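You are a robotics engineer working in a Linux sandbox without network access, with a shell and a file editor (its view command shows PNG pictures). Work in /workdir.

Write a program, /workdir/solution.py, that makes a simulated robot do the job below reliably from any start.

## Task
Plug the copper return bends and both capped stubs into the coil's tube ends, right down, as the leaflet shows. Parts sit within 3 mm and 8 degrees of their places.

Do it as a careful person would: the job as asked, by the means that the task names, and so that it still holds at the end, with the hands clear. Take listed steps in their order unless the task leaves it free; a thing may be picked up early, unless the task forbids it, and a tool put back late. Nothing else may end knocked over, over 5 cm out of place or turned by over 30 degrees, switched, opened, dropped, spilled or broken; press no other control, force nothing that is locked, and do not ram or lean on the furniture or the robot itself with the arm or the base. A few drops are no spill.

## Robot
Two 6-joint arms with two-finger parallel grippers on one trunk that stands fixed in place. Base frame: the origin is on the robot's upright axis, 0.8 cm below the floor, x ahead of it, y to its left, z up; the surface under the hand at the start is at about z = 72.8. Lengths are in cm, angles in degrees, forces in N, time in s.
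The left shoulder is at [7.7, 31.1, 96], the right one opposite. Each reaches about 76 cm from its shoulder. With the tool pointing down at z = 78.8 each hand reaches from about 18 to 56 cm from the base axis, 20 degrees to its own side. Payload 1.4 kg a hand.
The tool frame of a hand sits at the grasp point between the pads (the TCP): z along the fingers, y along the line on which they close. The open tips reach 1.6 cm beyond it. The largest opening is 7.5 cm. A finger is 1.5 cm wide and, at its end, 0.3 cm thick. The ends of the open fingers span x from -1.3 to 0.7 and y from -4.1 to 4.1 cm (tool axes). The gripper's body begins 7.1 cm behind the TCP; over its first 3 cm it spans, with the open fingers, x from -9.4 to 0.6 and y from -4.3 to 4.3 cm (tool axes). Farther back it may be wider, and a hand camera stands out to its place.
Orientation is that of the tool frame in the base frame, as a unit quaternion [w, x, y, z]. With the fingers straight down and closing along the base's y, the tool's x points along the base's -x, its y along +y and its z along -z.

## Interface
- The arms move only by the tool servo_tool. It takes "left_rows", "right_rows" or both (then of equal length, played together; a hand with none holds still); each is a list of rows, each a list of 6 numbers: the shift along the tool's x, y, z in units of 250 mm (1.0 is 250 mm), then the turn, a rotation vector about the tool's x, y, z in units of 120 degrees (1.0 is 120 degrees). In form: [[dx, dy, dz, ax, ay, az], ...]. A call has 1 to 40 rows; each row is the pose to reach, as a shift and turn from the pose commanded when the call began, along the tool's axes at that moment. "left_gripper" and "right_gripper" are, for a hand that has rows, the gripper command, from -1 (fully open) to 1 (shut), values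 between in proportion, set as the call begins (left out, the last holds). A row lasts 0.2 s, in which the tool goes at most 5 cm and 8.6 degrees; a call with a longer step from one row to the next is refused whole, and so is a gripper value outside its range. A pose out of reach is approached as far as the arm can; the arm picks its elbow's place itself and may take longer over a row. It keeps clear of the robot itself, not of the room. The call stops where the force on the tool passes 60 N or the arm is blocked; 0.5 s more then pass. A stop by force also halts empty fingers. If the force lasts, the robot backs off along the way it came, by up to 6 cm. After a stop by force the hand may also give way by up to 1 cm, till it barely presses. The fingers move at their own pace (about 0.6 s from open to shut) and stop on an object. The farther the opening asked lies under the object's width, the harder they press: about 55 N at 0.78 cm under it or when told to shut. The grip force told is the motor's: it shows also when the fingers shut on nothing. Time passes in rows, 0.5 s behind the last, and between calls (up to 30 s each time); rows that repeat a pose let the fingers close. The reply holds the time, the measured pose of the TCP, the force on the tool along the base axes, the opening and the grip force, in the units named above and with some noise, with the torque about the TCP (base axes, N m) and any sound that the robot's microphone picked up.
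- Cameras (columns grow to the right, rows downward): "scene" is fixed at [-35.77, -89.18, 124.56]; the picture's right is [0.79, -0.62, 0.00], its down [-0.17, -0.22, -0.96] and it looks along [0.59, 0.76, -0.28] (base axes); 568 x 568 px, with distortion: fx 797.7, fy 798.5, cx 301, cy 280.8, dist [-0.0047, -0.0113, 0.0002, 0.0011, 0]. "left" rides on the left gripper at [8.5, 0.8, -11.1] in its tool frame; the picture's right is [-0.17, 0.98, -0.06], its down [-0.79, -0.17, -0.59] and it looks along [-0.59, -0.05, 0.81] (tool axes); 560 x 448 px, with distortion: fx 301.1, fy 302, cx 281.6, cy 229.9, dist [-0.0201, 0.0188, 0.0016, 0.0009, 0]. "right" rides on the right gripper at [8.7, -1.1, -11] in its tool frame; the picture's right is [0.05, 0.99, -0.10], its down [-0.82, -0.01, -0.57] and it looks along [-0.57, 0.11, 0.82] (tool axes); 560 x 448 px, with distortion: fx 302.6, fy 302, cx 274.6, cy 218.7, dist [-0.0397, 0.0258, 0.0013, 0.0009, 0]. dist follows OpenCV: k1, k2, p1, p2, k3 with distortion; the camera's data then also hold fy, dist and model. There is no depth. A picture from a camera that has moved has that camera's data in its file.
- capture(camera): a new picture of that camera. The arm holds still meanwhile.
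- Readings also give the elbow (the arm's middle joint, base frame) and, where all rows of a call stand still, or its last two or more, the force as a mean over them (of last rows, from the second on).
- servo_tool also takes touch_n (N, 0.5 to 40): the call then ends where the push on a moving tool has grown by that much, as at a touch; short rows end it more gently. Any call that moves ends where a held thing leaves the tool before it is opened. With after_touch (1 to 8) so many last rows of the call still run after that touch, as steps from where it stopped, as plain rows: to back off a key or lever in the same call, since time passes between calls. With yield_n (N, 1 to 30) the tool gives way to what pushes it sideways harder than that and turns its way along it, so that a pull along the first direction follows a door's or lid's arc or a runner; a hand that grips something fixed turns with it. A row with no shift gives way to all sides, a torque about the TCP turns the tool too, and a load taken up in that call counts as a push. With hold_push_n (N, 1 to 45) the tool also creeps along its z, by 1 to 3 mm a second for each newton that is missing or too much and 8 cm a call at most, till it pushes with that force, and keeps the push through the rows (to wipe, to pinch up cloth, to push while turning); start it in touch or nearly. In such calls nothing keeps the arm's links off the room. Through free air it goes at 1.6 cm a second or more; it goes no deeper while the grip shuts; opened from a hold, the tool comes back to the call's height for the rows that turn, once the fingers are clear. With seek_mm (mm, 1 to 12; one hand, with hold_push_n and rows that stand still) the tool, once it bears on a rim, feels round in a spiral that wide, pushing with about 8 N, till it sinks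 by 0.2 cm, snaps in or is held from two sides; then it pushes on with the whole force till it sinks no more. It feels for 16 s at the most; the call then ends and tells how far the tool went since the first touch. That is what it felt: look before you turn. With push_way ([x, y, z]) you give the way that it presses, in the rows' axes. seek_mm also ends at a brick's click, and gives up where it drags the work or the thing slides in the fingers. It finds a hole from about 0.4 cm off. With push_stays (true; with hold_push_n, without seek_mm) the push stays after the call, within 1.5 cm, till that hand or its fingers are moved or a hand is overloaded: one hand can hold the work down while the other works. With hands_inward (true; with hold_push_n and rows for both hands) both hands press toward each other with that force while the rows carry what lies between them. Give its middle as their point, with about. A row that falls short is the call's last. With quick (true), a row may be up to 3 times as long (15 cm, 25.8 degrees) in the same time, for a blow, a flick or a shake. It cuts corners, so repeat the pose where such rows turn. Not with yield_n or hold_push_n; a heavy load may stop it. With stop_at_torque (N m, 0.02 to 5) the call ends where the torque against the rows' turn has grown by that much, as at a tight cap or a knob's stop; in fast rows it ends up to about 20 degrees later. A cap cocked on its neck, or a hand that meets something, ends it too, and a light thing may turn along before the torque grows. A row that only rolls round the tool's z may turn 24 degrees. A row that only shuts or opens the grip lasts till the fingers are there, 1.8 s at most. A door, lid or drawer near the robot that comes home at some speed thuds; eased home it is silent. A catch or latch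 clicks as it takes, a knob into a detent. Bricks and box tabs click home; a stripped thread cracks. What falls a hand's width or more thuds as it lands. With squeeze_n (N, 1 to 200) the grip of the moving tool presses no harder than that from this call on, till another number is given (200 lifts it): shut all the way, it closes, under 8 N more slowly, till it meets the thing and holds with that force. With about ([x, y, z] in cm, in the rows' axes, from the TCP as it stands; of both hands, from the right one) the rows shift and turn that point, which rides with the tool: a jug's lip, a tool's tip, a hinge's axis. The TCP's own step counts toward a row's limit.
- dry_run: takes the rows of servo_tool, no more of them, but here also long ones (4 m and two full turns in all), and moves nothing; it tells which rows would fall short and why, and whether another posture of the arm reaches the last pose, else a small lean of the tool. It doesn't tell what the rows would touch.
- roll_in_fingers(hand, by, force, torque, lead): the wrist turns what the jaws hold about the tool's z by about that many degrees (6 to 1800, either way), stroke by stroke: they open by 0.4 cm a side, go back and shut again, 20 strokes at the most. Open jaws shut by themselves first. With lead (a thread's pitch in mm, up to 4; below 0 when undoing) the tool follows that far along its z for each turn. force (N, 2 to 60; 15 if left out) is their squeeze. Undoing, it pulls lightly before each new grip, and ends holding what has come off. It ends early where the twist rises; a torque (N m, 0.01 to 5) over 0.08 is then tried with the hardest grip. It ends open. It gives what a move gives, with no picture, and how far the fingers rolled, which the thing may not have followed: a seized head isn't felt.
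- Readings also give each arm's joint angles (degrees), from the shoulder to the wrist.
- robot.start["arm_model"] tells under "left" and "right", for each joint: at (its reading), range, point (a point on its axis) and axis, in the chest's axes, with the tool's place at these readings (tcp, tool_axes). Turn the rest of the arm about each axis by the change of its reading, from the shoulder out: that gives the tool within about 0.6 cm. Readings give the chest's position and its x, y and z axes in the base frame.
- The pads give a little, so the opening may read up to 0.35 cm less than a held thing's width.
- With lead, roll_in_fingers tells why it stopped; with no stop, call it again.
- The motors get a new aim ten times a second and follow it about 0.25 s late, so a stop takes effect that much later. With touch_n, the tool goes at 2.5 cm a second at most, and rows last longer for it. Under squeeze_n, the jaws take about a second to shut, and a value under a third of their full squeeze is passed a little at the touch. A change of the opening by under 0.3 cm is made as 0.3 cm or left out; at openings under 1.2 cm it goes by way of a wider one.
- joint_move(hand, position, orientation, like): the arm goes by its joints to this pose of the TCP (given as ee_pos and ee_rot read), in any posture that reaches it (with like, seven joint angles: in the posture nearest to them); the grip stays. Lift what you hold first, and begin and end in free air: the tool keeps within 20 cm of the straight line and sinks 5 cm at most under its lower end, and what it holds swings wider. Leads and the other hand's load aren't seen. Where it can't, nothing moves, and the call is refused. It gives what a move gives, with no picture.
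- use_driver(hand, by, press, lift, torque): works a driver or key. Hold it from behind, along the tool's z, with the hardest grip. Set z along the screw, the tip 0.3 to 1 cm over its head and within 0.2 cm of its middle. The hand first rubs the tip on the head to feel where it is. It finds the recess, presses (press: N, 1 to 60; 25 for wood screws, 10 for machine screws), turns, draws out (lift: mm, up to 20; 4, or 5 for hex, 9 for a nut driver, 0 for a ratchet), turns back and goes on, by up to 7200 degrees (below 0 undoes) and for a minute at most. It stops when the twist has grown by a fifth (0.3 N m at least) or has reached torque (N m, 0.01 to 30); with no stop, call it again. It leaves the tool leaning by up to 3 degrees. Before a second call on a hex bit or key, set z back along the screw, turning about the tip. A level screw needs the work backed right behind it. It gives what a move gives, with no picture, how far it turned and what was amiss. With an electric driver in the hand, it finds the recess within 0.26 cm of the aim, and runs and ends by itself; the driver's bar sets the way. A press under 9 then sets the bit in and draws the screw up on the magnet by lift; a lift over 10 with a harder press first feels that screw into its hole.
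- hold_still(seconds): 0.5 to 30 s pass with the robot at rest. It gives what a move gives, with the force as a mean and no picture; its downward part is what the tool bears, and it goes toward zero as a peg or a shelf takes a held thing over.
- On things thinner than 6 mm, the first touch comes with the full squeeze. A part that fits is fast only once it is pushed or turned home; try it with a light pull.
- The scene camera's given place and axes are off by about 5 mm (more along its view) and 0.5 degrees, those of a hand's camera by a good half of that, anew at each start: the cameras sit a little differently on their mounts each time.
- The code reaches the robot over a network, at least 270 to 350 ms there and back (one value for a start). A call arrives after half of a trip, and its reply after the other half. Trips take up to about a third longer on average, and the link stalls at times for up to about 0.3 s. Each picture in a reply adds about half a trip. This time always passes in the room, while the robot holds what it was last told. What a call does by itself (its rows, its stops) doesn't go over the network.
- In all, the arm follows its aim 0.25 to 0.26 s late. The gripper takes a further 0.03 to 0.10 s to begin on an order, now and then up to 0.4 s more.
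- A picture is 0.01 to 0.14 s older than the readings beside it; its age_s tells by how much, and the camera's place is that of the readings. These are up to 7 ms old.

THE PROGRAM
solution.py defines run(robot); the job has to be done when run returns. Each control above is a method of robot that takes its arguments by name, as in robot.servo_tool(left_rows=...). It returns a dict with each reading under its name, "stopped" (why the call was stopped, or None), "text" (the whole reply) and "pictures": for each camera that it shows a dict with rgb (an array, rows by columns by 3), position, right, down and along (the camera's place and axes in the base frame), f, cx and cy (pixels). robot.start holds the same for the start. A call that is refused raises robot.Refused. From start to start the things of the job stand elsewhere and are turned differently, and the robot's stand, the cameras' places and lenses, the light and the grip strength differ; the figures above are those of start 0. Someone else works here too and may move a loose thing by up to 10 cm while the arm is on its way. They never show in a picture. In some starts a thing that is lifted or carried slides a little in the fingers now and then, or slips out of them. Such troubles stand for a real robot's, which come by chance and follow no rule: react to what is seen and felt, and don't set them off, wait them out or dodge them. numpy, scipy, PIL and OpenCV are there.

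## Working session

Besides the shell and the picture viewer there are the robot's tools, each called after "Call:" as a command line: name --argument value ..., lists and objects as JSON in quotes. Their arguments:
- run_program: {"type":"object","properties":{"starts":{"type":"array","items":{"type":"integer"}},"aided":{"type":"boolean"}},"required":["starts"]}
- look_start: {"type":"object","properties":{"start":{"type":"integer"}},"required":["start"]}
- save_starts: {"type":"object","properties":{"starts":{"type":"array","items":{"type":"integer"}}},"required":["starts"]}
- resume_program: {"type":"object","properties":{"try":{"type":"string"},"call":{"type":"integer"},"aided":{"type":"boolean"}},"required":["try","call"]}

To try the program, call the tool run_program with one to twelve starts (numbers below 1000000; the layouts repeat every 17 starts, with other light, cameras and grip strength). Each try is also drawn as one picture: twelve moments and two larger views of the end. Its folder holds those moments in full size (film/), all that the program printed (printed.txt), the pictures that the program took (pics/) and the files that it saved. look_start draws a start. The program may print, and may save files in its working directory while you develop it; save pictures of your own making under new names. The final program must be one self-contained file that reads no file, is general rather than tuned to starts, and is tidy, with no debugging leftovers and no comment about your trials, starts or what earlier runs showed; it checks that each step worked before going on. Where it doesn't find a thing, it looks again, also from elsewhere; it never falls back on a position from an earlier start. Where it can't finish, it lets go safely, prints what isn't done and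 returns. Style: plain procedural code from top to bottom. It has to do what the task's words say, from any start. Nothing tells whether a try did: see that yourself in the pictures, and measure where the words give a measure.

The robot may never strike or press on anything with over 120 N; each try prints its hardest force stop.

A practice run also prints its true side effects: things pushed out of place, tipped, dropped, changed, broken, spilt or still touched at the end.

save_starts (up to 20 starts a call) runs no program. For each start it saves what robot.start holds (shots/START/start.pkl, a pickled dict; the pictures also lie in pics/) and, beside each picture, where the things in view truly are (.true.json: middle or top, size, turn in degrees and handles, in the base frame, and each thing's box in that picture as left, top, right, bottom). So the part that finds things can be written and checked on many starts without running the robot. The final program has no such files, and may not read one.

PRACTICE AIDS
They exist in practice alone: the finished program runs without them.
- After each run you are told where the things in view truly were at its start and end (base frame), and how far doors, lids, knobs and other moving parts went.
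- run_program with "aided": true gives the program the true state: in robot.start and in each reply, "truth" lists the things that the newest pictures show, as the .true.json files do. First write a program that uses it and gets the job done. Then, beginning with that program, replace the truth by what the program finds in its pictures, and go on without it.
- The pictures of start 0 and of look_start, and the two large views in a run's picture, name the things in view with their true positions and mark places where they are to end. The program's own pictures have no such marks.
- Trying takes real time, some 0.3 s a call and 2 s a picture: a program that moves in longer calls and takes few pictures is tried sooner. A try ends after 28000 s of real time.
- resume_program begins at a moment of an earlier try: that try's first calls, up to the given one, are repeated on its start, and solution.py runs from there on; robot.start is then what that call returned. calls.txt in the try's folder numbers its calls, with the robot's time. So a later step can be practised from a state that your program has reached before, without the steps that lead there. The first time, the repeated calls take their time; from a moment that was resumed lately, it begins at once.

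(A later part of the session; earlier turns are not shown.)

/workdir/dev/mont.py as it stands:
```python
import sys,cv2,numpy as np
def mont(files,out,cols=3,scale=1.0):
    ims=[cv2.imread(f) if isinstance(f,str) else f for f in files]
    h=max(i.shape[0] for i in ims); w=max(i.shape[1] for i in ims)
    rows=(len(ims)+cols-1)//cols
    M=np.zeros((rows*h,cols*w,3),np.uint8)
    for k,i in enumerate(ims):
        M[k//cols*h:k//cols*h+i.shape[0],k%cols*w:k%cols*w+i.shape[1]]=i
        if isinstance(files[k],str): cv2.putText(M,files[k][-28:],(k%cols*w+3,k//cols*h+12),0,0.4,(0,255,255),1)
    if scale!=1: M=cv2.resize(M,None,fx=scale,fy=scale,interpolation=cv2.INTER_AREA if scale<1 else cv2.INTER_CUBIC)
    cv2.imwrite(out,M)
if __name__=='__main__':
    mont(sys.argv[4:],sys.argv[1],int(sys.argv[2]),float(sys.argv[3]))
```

View /workdir/v/a.png

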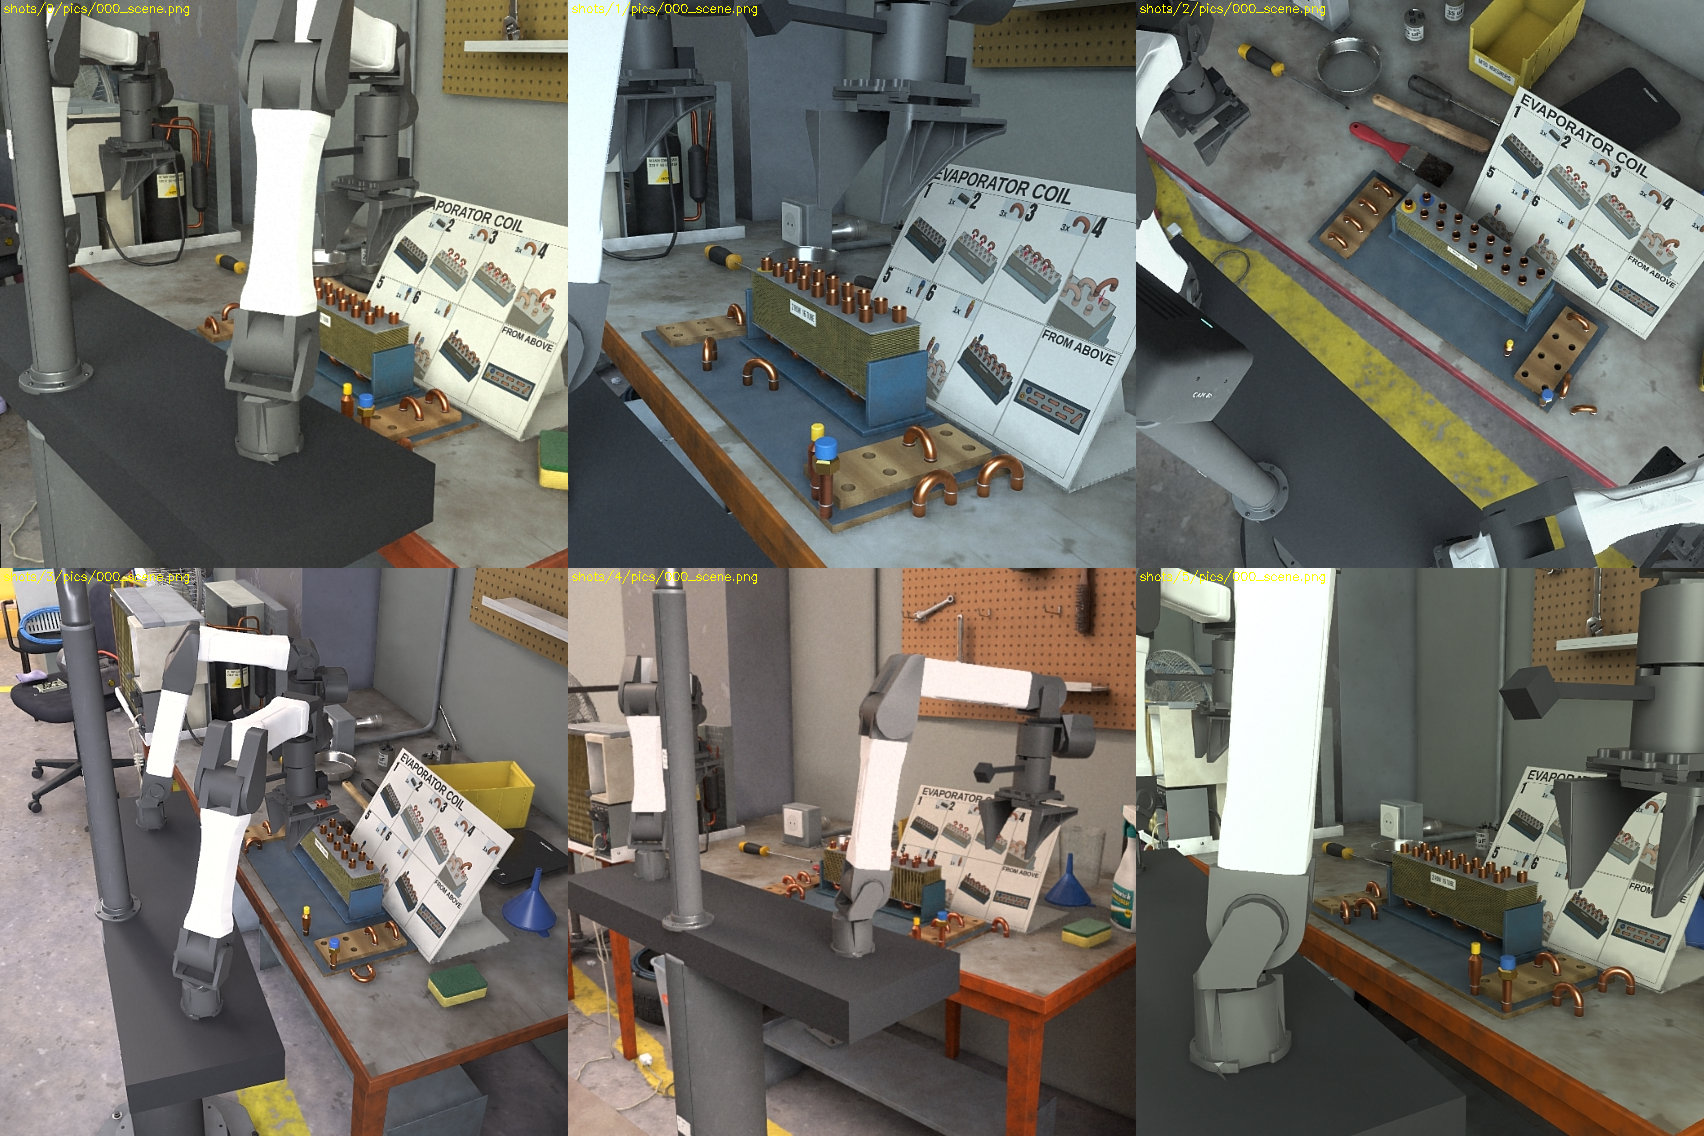

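View /workdir/v/b.png

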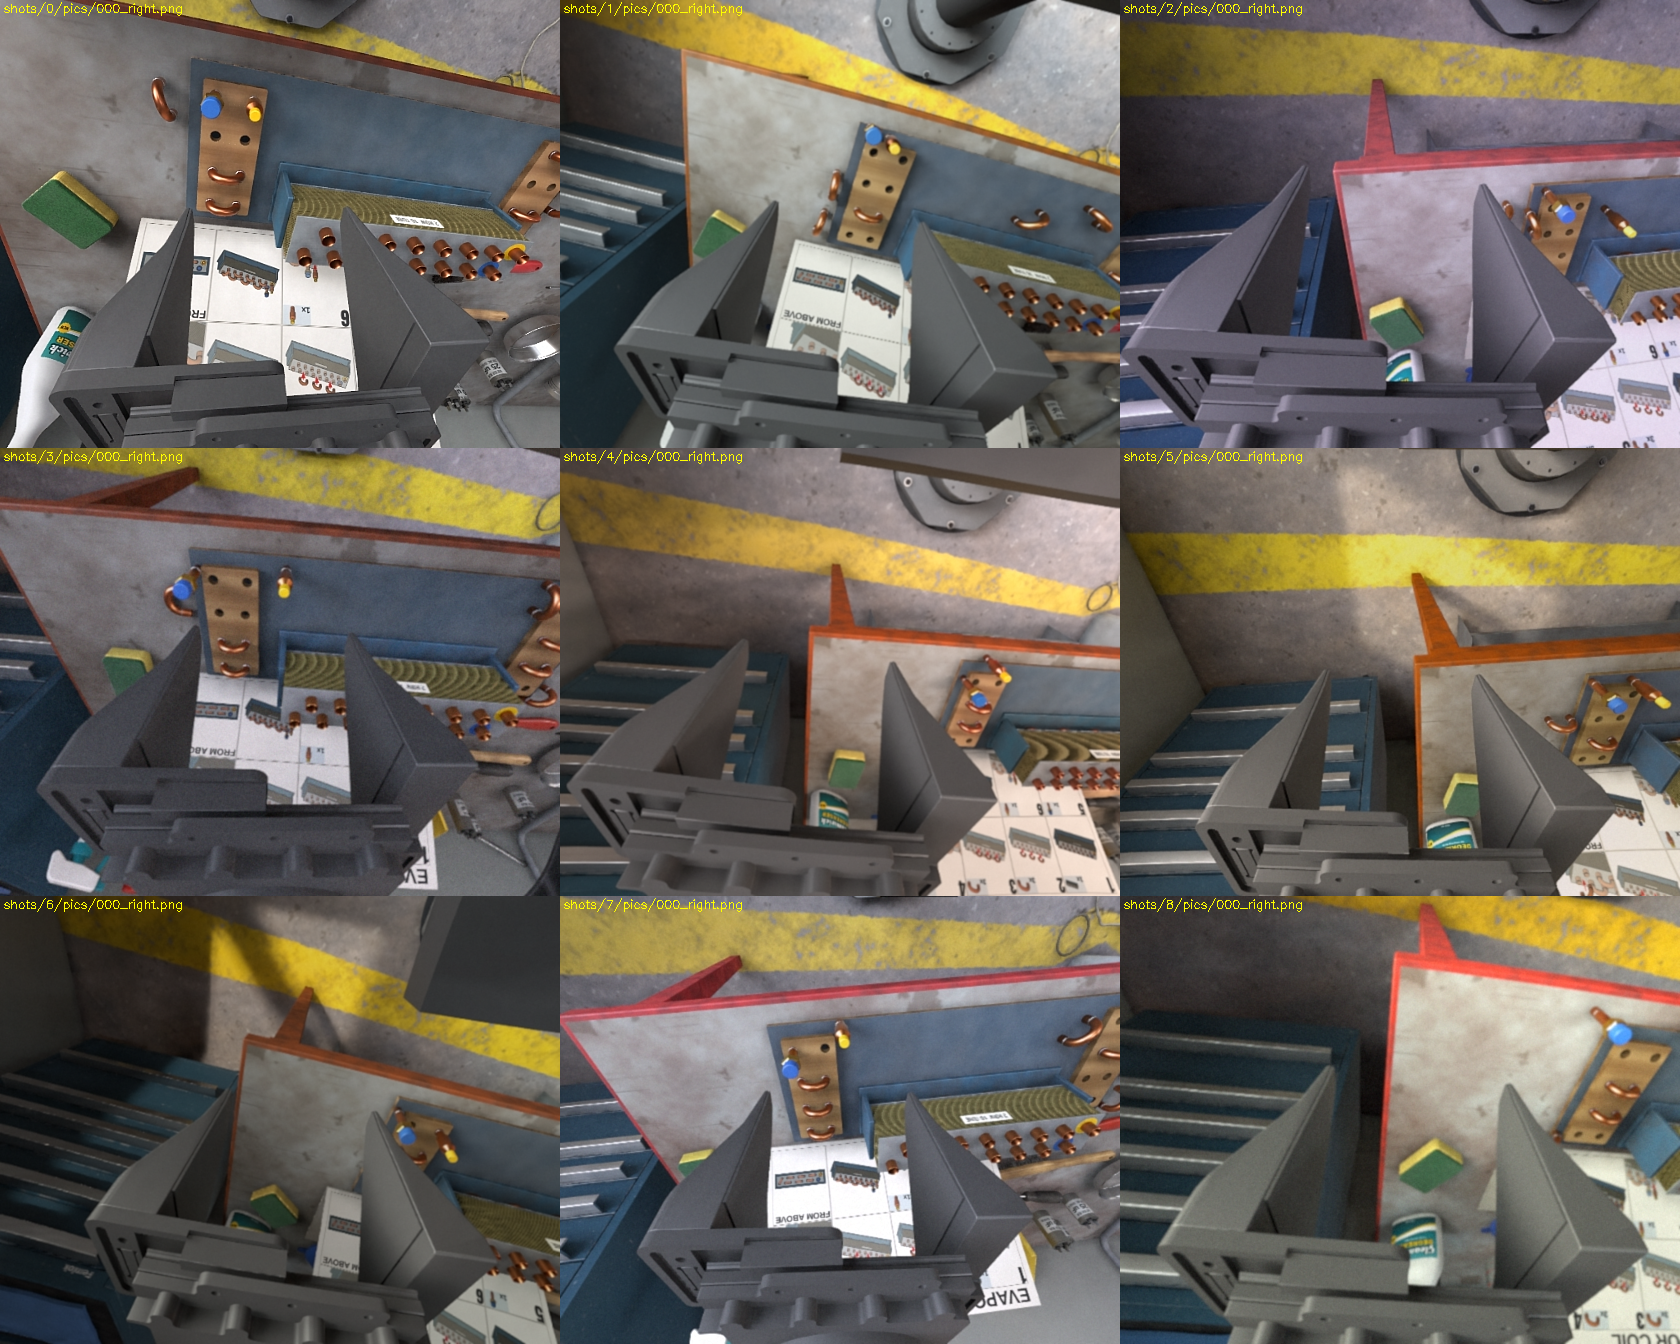

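Call:
look_start --start 1

```text
time: 0.0
left_ee_pos: [26.03, 8.87, 101.67]
left_ee_rot: [0.005, 0.007, 1.0, 0.002]
left_force: [0.8, -0.5, 0.2]
left_moment: [0.02, -0.01, -0.03]
left_opening: 7.5
left_finger_force: 0.0
left_joint angles: [41.2, 11.5, 0.0, 83.4, 84.8, 90.5, 40.4]
left_elbow: [11.5, 25.2, 121.9]
right_ee_pos: [32.93, -25.94, 101.01]
right_ee_rot: [0.002, -0.002, 1.0, 0.0]
right_force: [-0.3, -0.2, -0.1]
right_moment: [-0.01, 0.03, 0.02]
right_opening: 7.5
right_finger_force: 0.0
right_joint angles: [7.4, 9.8, 0.0, 87.0, 83.0, 90.0, 7.2]
right_elbow: [12.4, -29.2, 122.0]
chest position: [0.0, -0.0, 96.01]
chest axes: [[1.0, 0.0, 0.0], [0.0, 1.0, 0.0], [0.0, 0.0, 1.0]]
pictures: runs/002_start1/pics/000_scene.png, runs/002_start1/pics/000_right.png, runs/002_start1/pics/000_left.png
```

```bash
cd /workdir; python3 dev/mont.py v/a.png 4 0.85 shots/{6,7,8,9,10,11,12,13,14,15,16}/pics/000_scene.png
```

```text
(no output)
```

View /workdir/v/a.png

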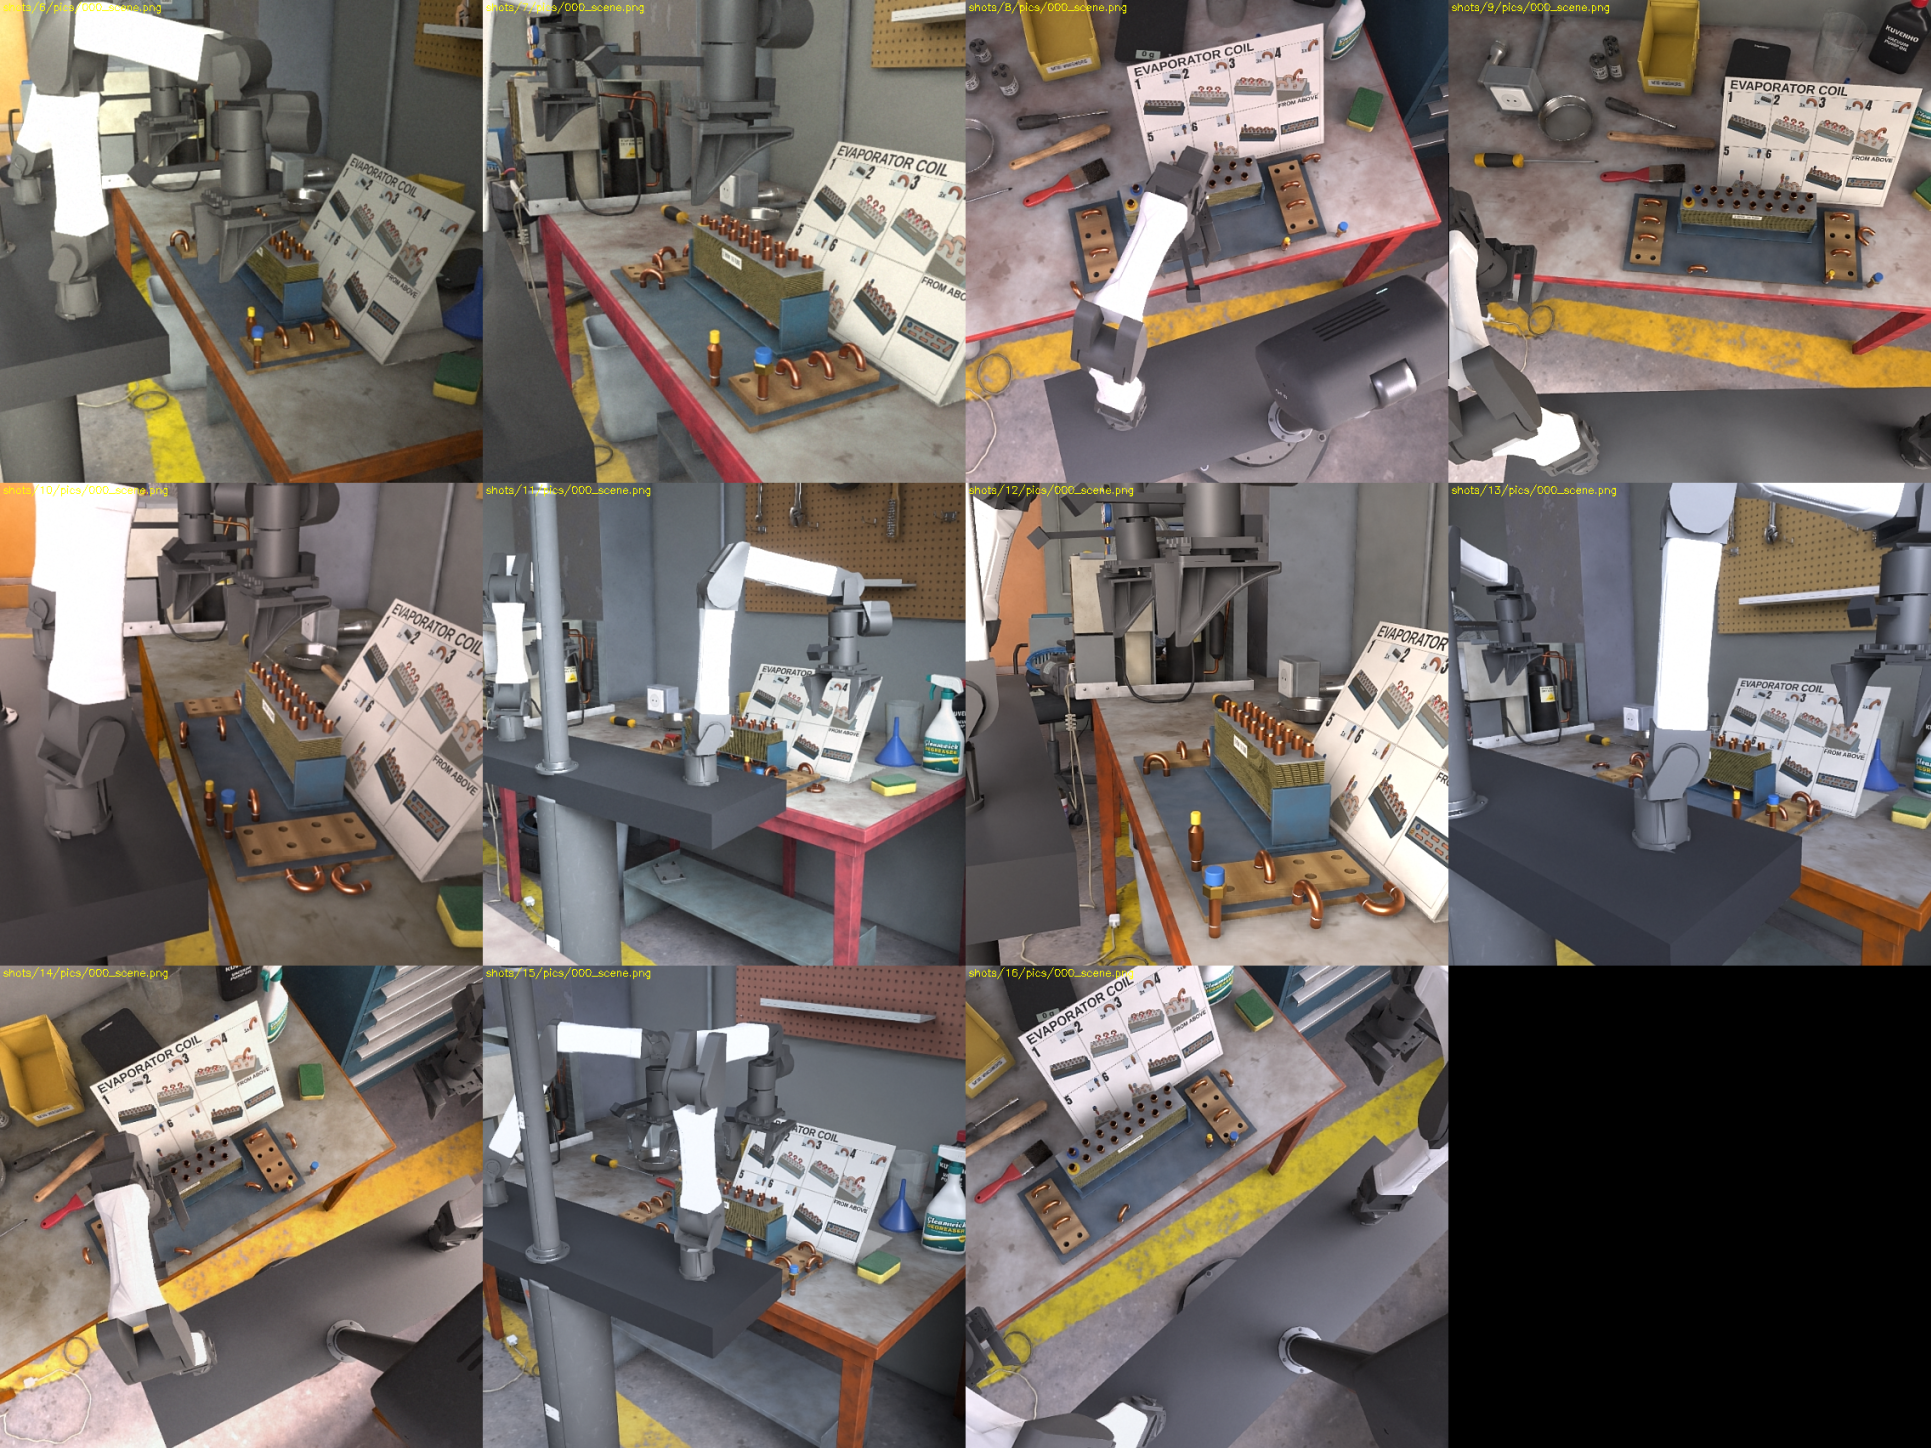

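```bash
cd /workdir; python3 dev/mont.py v/a.png 3 1.2 runs/002_start1/pics/000_{scene,right,left}.png; python3 dev/mont.py v/b.png 3 1 shots/{1,3,6,8,10,12,14,15,0}/pics/000_left.png
```

```text
(no output)
```

View /workdir/v/a.png

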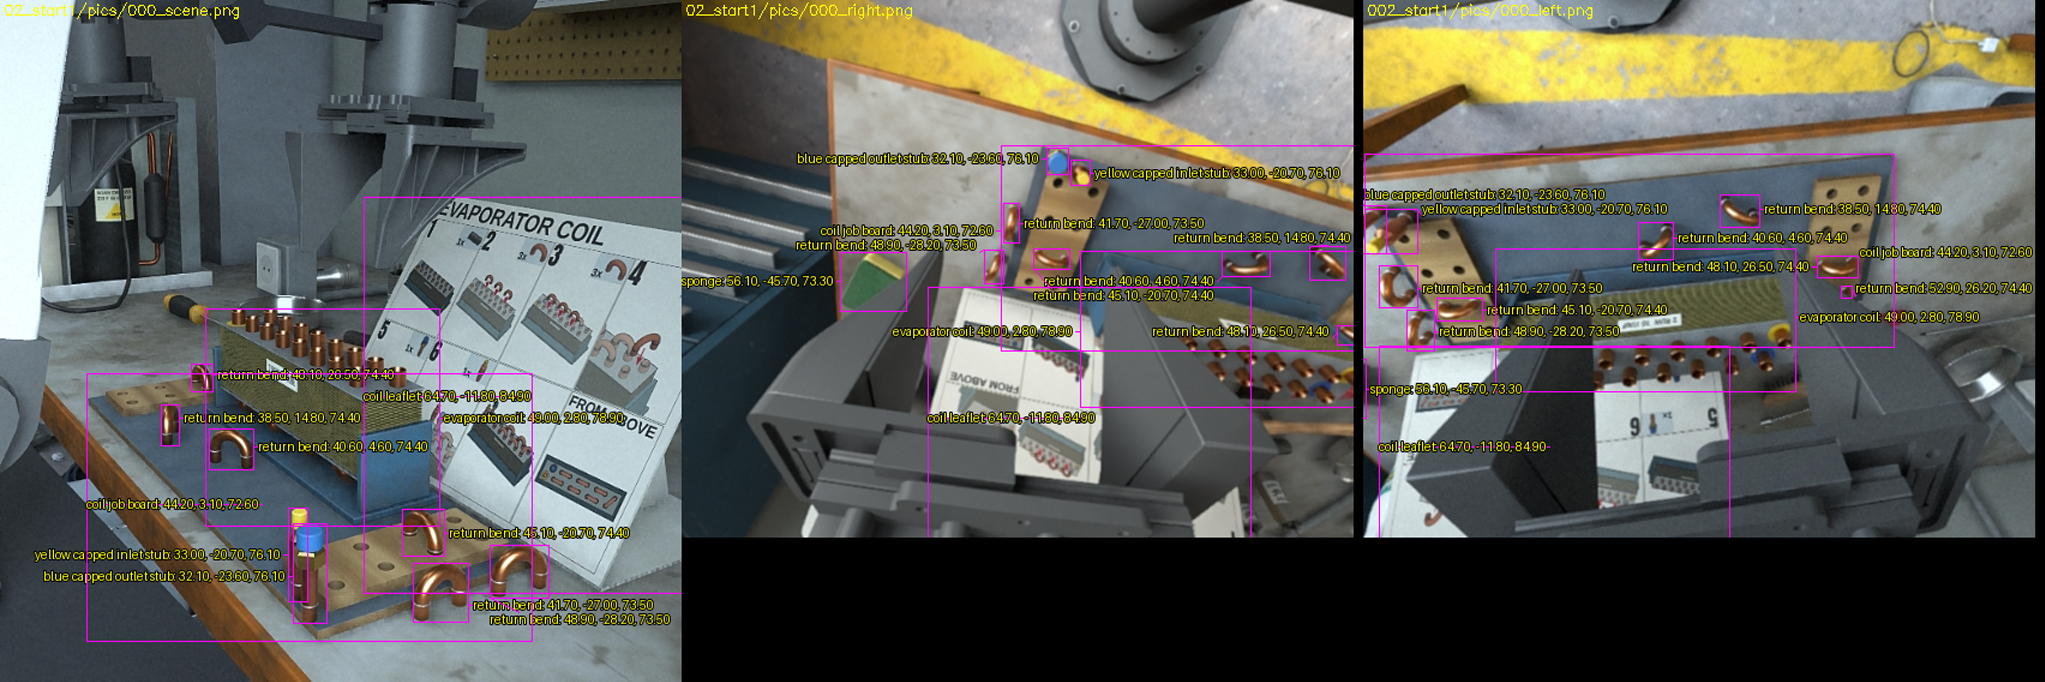

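View /workdir/v/b.png

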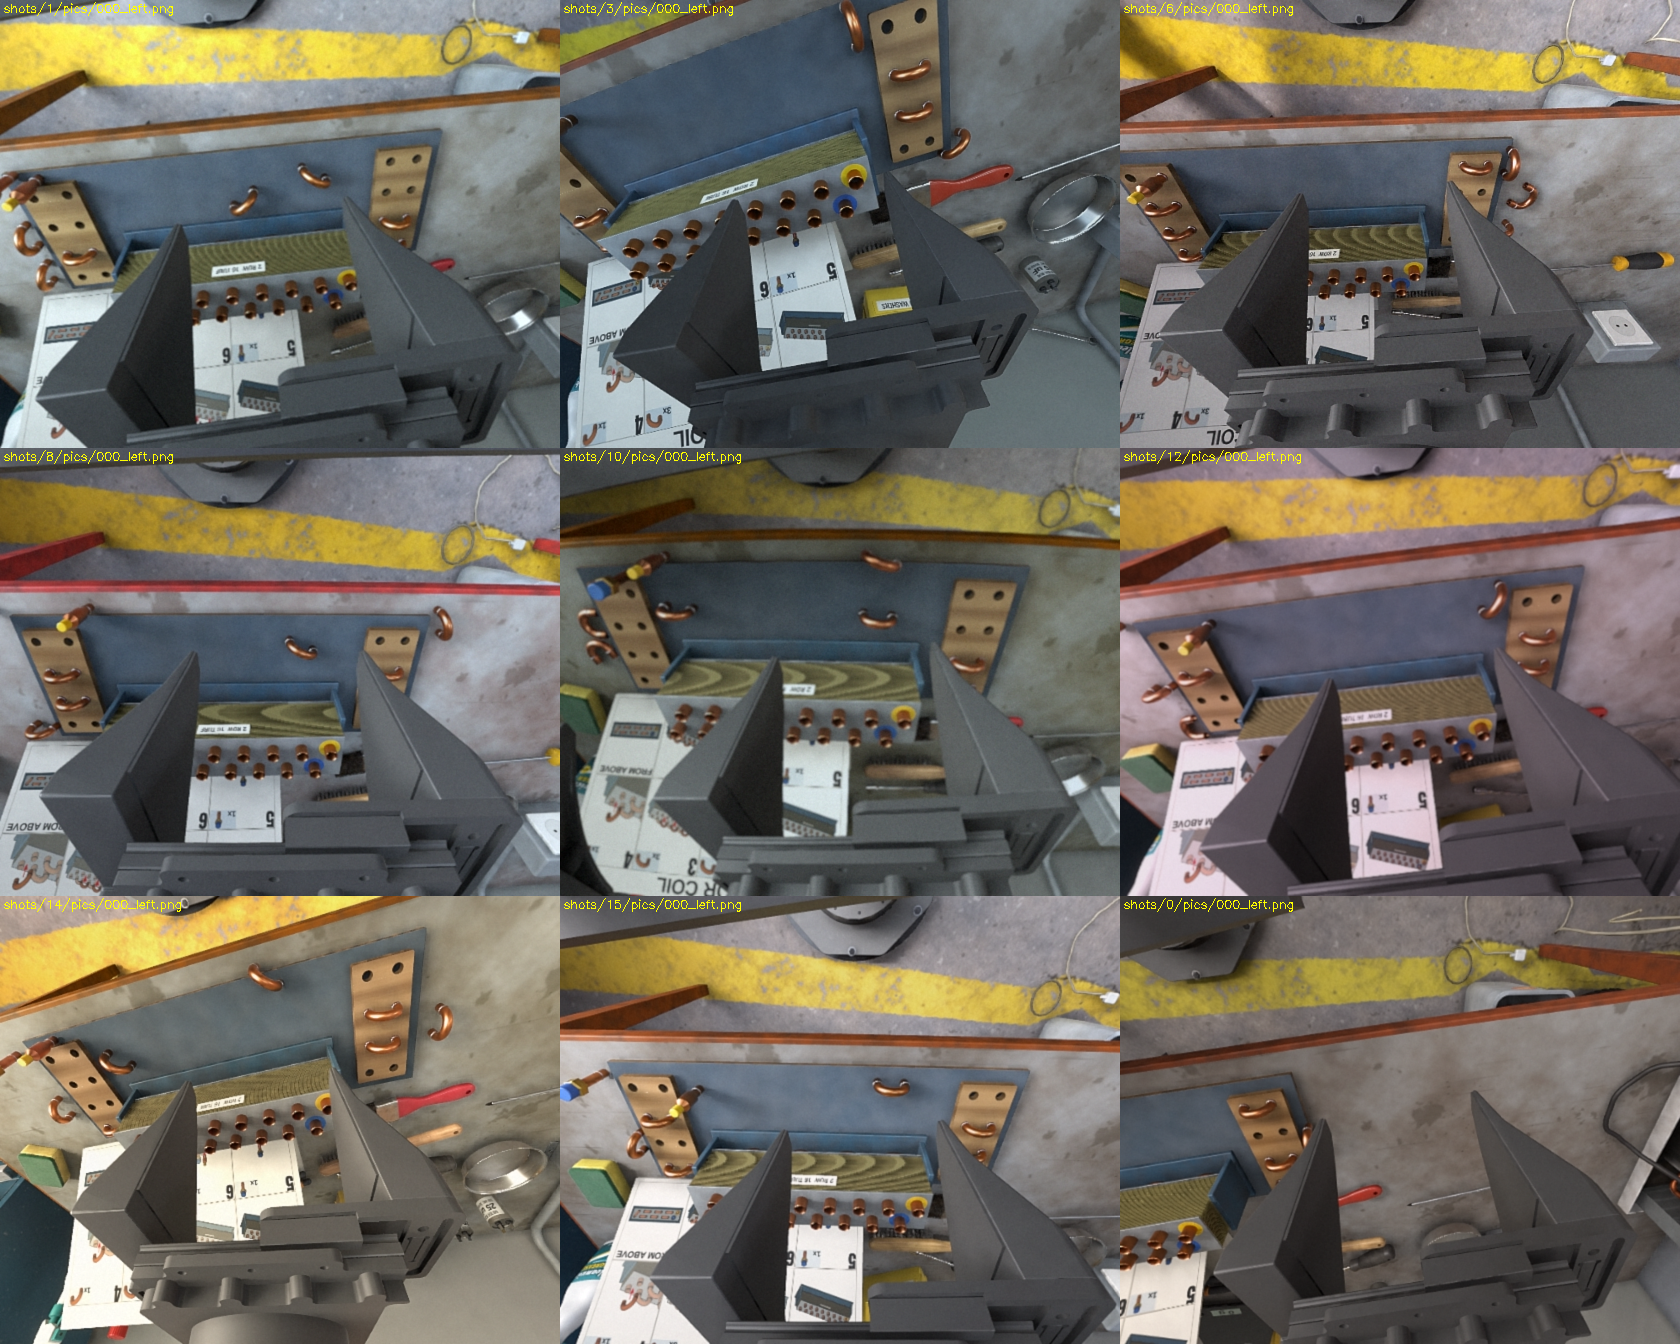

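```bash
cd /workdir; cat > dev/base0.py <<'E'
import numpy as np, pickle, time, cv2
from scipy.spatial.transform import Rotation as Rot
LOG=[]
S={}
def rv(v): return Rot.from_rotvec(v).as_matrix()
def Rz(d): return rv([0,0,np.radians(d)])
def Ry(d): return rv([0,np.radians(d),0])
def Rx(d): return rv([np.radians(d),0,0])
DOWN=np.diag([-1.,1,-1])
def pose(r,h):
    q=r[h+'_ee_rot']; return np.array(r[h+'_ee_pos'],float),Rot.from_quat([q[1],q[2],q[3],q[0]]).as_matrix()
def call(name,**k):
    t=time.time(); r=getattr(S['robot'],name)(**k); LOG.append((name,k,r,{h:S['cmd'][h] for h in S['cmd']},time.time()-t))
    if 'left_ee_pos' in r: S['r']=r
    return r
def init(robot):
    S['robot']=robot; S['r']=robot.start; S['cmd']={h:pose(robot.start,h) for h in('left','right')}
    LOG.append(('start',{},robot.start,dict(S['cmd']),0))
def show(h,tag=''):
    r=S['r'];p,R=pose(r,h);pc,Rc=S['cmd'][h]
    print(tag,h,'t',r['time'],'p',p,'err',np.round(p-pc,2),'rot',np.round(np.degrees(Rot.from_matrix(R@Rc.T).as_rotvec()),1),'F',r[h+'_force'],'op',r[h+'_opening'],r[h+'_finger_force'],'q',r[h+'_joint angles'],r['stopped'])
def go(h,p,R,step=4.,hold=0,**k):
    p=np.array(p,float);p0,R0=S['cmd'][h]
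    d=R0.T@(p-p0);w=np.degrees(Rot.from_matrix(R0.T@R).as_rotvec())
    n=int(max(1,np.ceil(np.linalg.norm(d)/step),np.ceil(np.linalg.norm(w)/8)))
    rows=[list(np.r_[d/25,w/120]*min(1,(i+1)/n)) for i in range(n+hold)]
    S['cmd'][h]=(p,R)
    r=call('servo_tool',**{h+'_rows':rows},**k); show(h); return r
def cap(c): return call('capture',camera=c)
def dump():
    pickle.dump(LOG,open('log.pkl','wb'))
E
cat dev/base0.py > solution.py; cat >> solution.py <<'E'
def run(robot):
    init(robot)
    try:
        T={t['name']:t for t in robot.start['truth']}
        c=np.array(T['evaporator coil']['centre']); L=np.array(T['coil leaflet']['centre'])
        r=go('left',[26,40,100],DOWN); print(r['text']); print(r.keys(), r['pictures'].keys())
        r=cap('left'); print(r['text']); print(r.keys())
        for dy,x,z in [(0,-24,108),(-12,-12,106),(0,-12,106),(12,-12,106),(12,-17,96),(0,-17,96),(-14,-17,93),(-15,-12,87)]:
            go('right',[L[0]+x,L[1]+dy,z],Ry(-30)@DOWN); cap('right')
        cap('scene')
        go('right',[33,-26,100],DOWN)
        go('right',[30,-36,100],DOWN)
        for dy,dx,z in [(0,5,103),(8,3,95),(10,3,90),(10,0,89),(0,0,89),(-10,0,89)]:
            go('left',[c[0]+dx,c[1]+dy,z],DOWN); cap('left')
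        cap('scene')
        go('left',[c[0],c[1]-10,92],DOWN,hold=4,left_gripper=0.68); cap('left');cap('scene')
        go('left',[c[0],c[1]-10,92],DOWN,hold=4,left_gripper=1); cap('left');cap('scene')
        p=np.array([c[0],c[1],92.])
        go('left',p,DOWN)
        for ax in range(3):
            for s in [1]*6+[-1]*10+[1]*4:
                p[ax]+=0.2*s; go('left',p,DOWN)
    finally:
        dump()
E
```

```text
(no output)
```

Call:
run_program --starts '[1]' --aided true

```text
start 1: the program ran to its end; ended at 103 s after 101 calls; force stops 0; side effects: none; picture: runs/003_start1/film.png
truly, at the start (base frame, cm): return bend middle [40.6, 4.6, 74.4], turned -58.0 degrees; return bend middle [38.5, 14.8, 74.4], turned 54.0 degrees; return bend middle [48.1, 26.5, 74.4], turned 86.0 degrees; return bend middle [52.9, 26.2, 74.4], turned 86.0 degrees; return bend middle [41.7, -27.0, 73.5], turned -2.0 degrees; return bend middle [45.1, -20.7, 74.4], turned 86.0 degrees; return bend middle [48.9, -28.2, 73.5], turned 166.0 degrees; yellow capped inlet stub middle [33.0, -20.7, 76.1], turned 67.0 degrees; blue capped outlet stub middle [32.1, -23.6, 76.1], turned 44.0 degrees; evaporator coil middle [49.0, 2.8, 78.9], turned -94.0 degrees; coil job board middle [44.2, 3.1, 72.6], turned -94.0 degrees; coil leaflet middle [64.7, -11.8, 84.9], turned -94.0 degrees; sponge middle [56.1, -45.7, 73.3]
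truly, at the end (base frame, cm): return bend middle [40.6, 4.6, 74.4], turned -58.0 degrees; return bend middle [38.5, 14.8, 74.4], turned 54.0 degrees; return bend middle [48.1, 26.5, 74.4], turned 86.0 degrees; return bend middle [52.9, 26.2, 74.4], turned 86.0 degrees; return bend middle [41.7, -27.0, 73.5], turned -2.0 degrees; return bend middle [45.1, -20.7, 74.4], turned 86.0 degrees; return bend middle [48.9, -28.2, 73.5], turned 166.0 degrees; yellow capped inlet stub middle [33.0, -20.7, 76.1], turned 67.0 degrees; blue capped outlet stub middle [32.1, -23.6, 76.1], turned 44.0 degrees; evaporator coil middle [49.0, 2.8, 78.9], turned -94.0 degrees; coil job board middle [44.2, 3.1, 72.6], turned -94.0 degrees; paint brush middle [62.8, 28.6, 72.4], turned -82.0 degrees; sponge middle [56.1, -45.7, 73.3]; wire brush middle [70.5, 28.5, 73.6], turned -77.0 degrees
truly, parts that move: degreaser spray trigger turns from 0 (shut) to 20 (open) degrees: -0 at the start, -0 to -0 on the way, -0 at the end
11.8, 13.5, 0.0, 107.1, 59.9, 90.1, 12.1] None
 left t 88.0 p [33.11 23.44 90.58] err [-15.89  20.64  -2.62] rot [0.2 0.3 0.2] F [-1.4, -0.1, -1.4] op 0.0 39.6 q [11.8, 13.5, 0.0, 106.6, 60.4, 90.1, 12.0] None
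 left t 89.1 p [33.1  23.44 90.58] err [-15.9   20.64  -2.42] rot [0.2 0.5 0.2] F [-0.6, -0.4, -0.7] op 0.0 40.0 q [11.8, 13.5, 0.0, 106.6, 60.4, 90.1, 12.1] None
 left t 90.1 p [33.12 23.44 90.57] err [-15.88  20.64  -2.23] rot [0.2 0.3 0.2] F [-0.8, -1.3, -0.4] op 0.0 39.9 q [11.8, 13.5, 0.0, 106.6, 60.3, 90.1, 12.0] None
 left t 91.2 p [33.13 23.44 90.57] err [-15.87  20.64  -2.03] rot [0.2 0.3 0.2] F [0.5, -0.1, -0.4] op 0.0 39.8 q [11.8, 13.5, 0.0, 106.6, 60.3, 90.1, 12.0] None
 left t 92.2 p [33.14 23.42 90.56] err [-15.86  20.62  -1.84] rot [0.2 0.3 0.2] F [1.0, -1.3, -0.6] op 0.0 40.0 q [11.8, 13.5, 0.0, 106.6, 60.2, 90.1, 12.1] None
 left t 93.2 p [33.2  23.4  90.54] err [-15.8   20.6   -1.66] rot [0.2 0.2 0.2] F [0.9, -0.6, 1.1] op 0.0 39.7 q [11.8, 13.6, 0.0, 106.6, 60.1, 90.1, 12.1] None
 left t 94.2 p [33.29 23.38 90.43] err [-15.71  20.58  -1.57] rot [0.1 0.  0.2] F [1.8, -1.1, 0.7] op 0.0 40.0 q [11.8, 13.6, 0.0, 106.8, 59.6, 90.1, 12.1] None
 left t 95.2 p [33.32 23.38 90.29] err [-15.68  20.58  -1.51] rot [ 0.1 -0.2  0.2] F [1.3, -0.3, 1.8] op 0.0 39.9 q [11.8, 13.6, 0.0, 107.1, 59.2, 90.1, 12.1] None
 left t 96.2 p [33.4  23.34 90.18] err [-15.6   20.54  -1.42] rot [ 0.  -0.3  0.2] F [0.3, -1.6, 1.9] op 0.0 40.3 q [11.8, 13.6, 0.0, 107.3, 58.7, 90.1, 12.1] None
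 left t 97.2 p [33.44 23.36 90.04] err [-15.56  20.56  -1.36] rot [ 0.  -0.6  0.2] F [0.6, -0.8, 1.2] op 0.0 40.2 q [11.8, 13.6, 0.0, 107.6, 58.2, 90.1, 12.1] None
 left t 98.3 p [33.42 23.37 89.91] err [-15.58  20.57  -1.29] rot [ 0.  -0.7  0.2] F [0.7, -0.2, 1.3] op 0.0 40.3 q [11.8, 13.6, 0.0, 107.9, 57.9, 90.1, 12.1] None
 left t 99.3 p [33.44 23.36 89.91] err [-15.56  20.56  -1.49] rot [ 0.  -0.7  0.2] F [0.3, -0.7, 1.6] op 0.0 40.3 q [11.8, 13.6, 0.0, 107.9, 57.8, 90.1, 12.1] None
 left t 100.3 p [33.44 23.37 89.91] err [-15.56  20.57  -1.69] rot [ 0.  -0.7  0.2] F [0.0, -0.3, -0.1] op 0.0 39.7 q [11.8, 13.6, 0.0, 107.9, 57.8, 90.1, 12.1] None
 left t 101.3 p [33.42 23.37 89.92] err [-15.58  20.57  -1.88] rot [ 0.  -0.7  0.2] F [1.0, -0.3, 0.3] op 0.0 40.4 q [11.8, 13.6, 0.0, 107.9, 57.9, 90.1, 12.1] None
 left t 102.3 p [33.4  23.37 89.93] err [-15.6   20.57  -2.07] rot [ 0.  -0.6  0.2] F [-0.1, -1.0, -0.2] op 0.0 39.8 q [11.8, 13.6, 0.0, 107.9, 57.9, 90.1, 12.1] None
```

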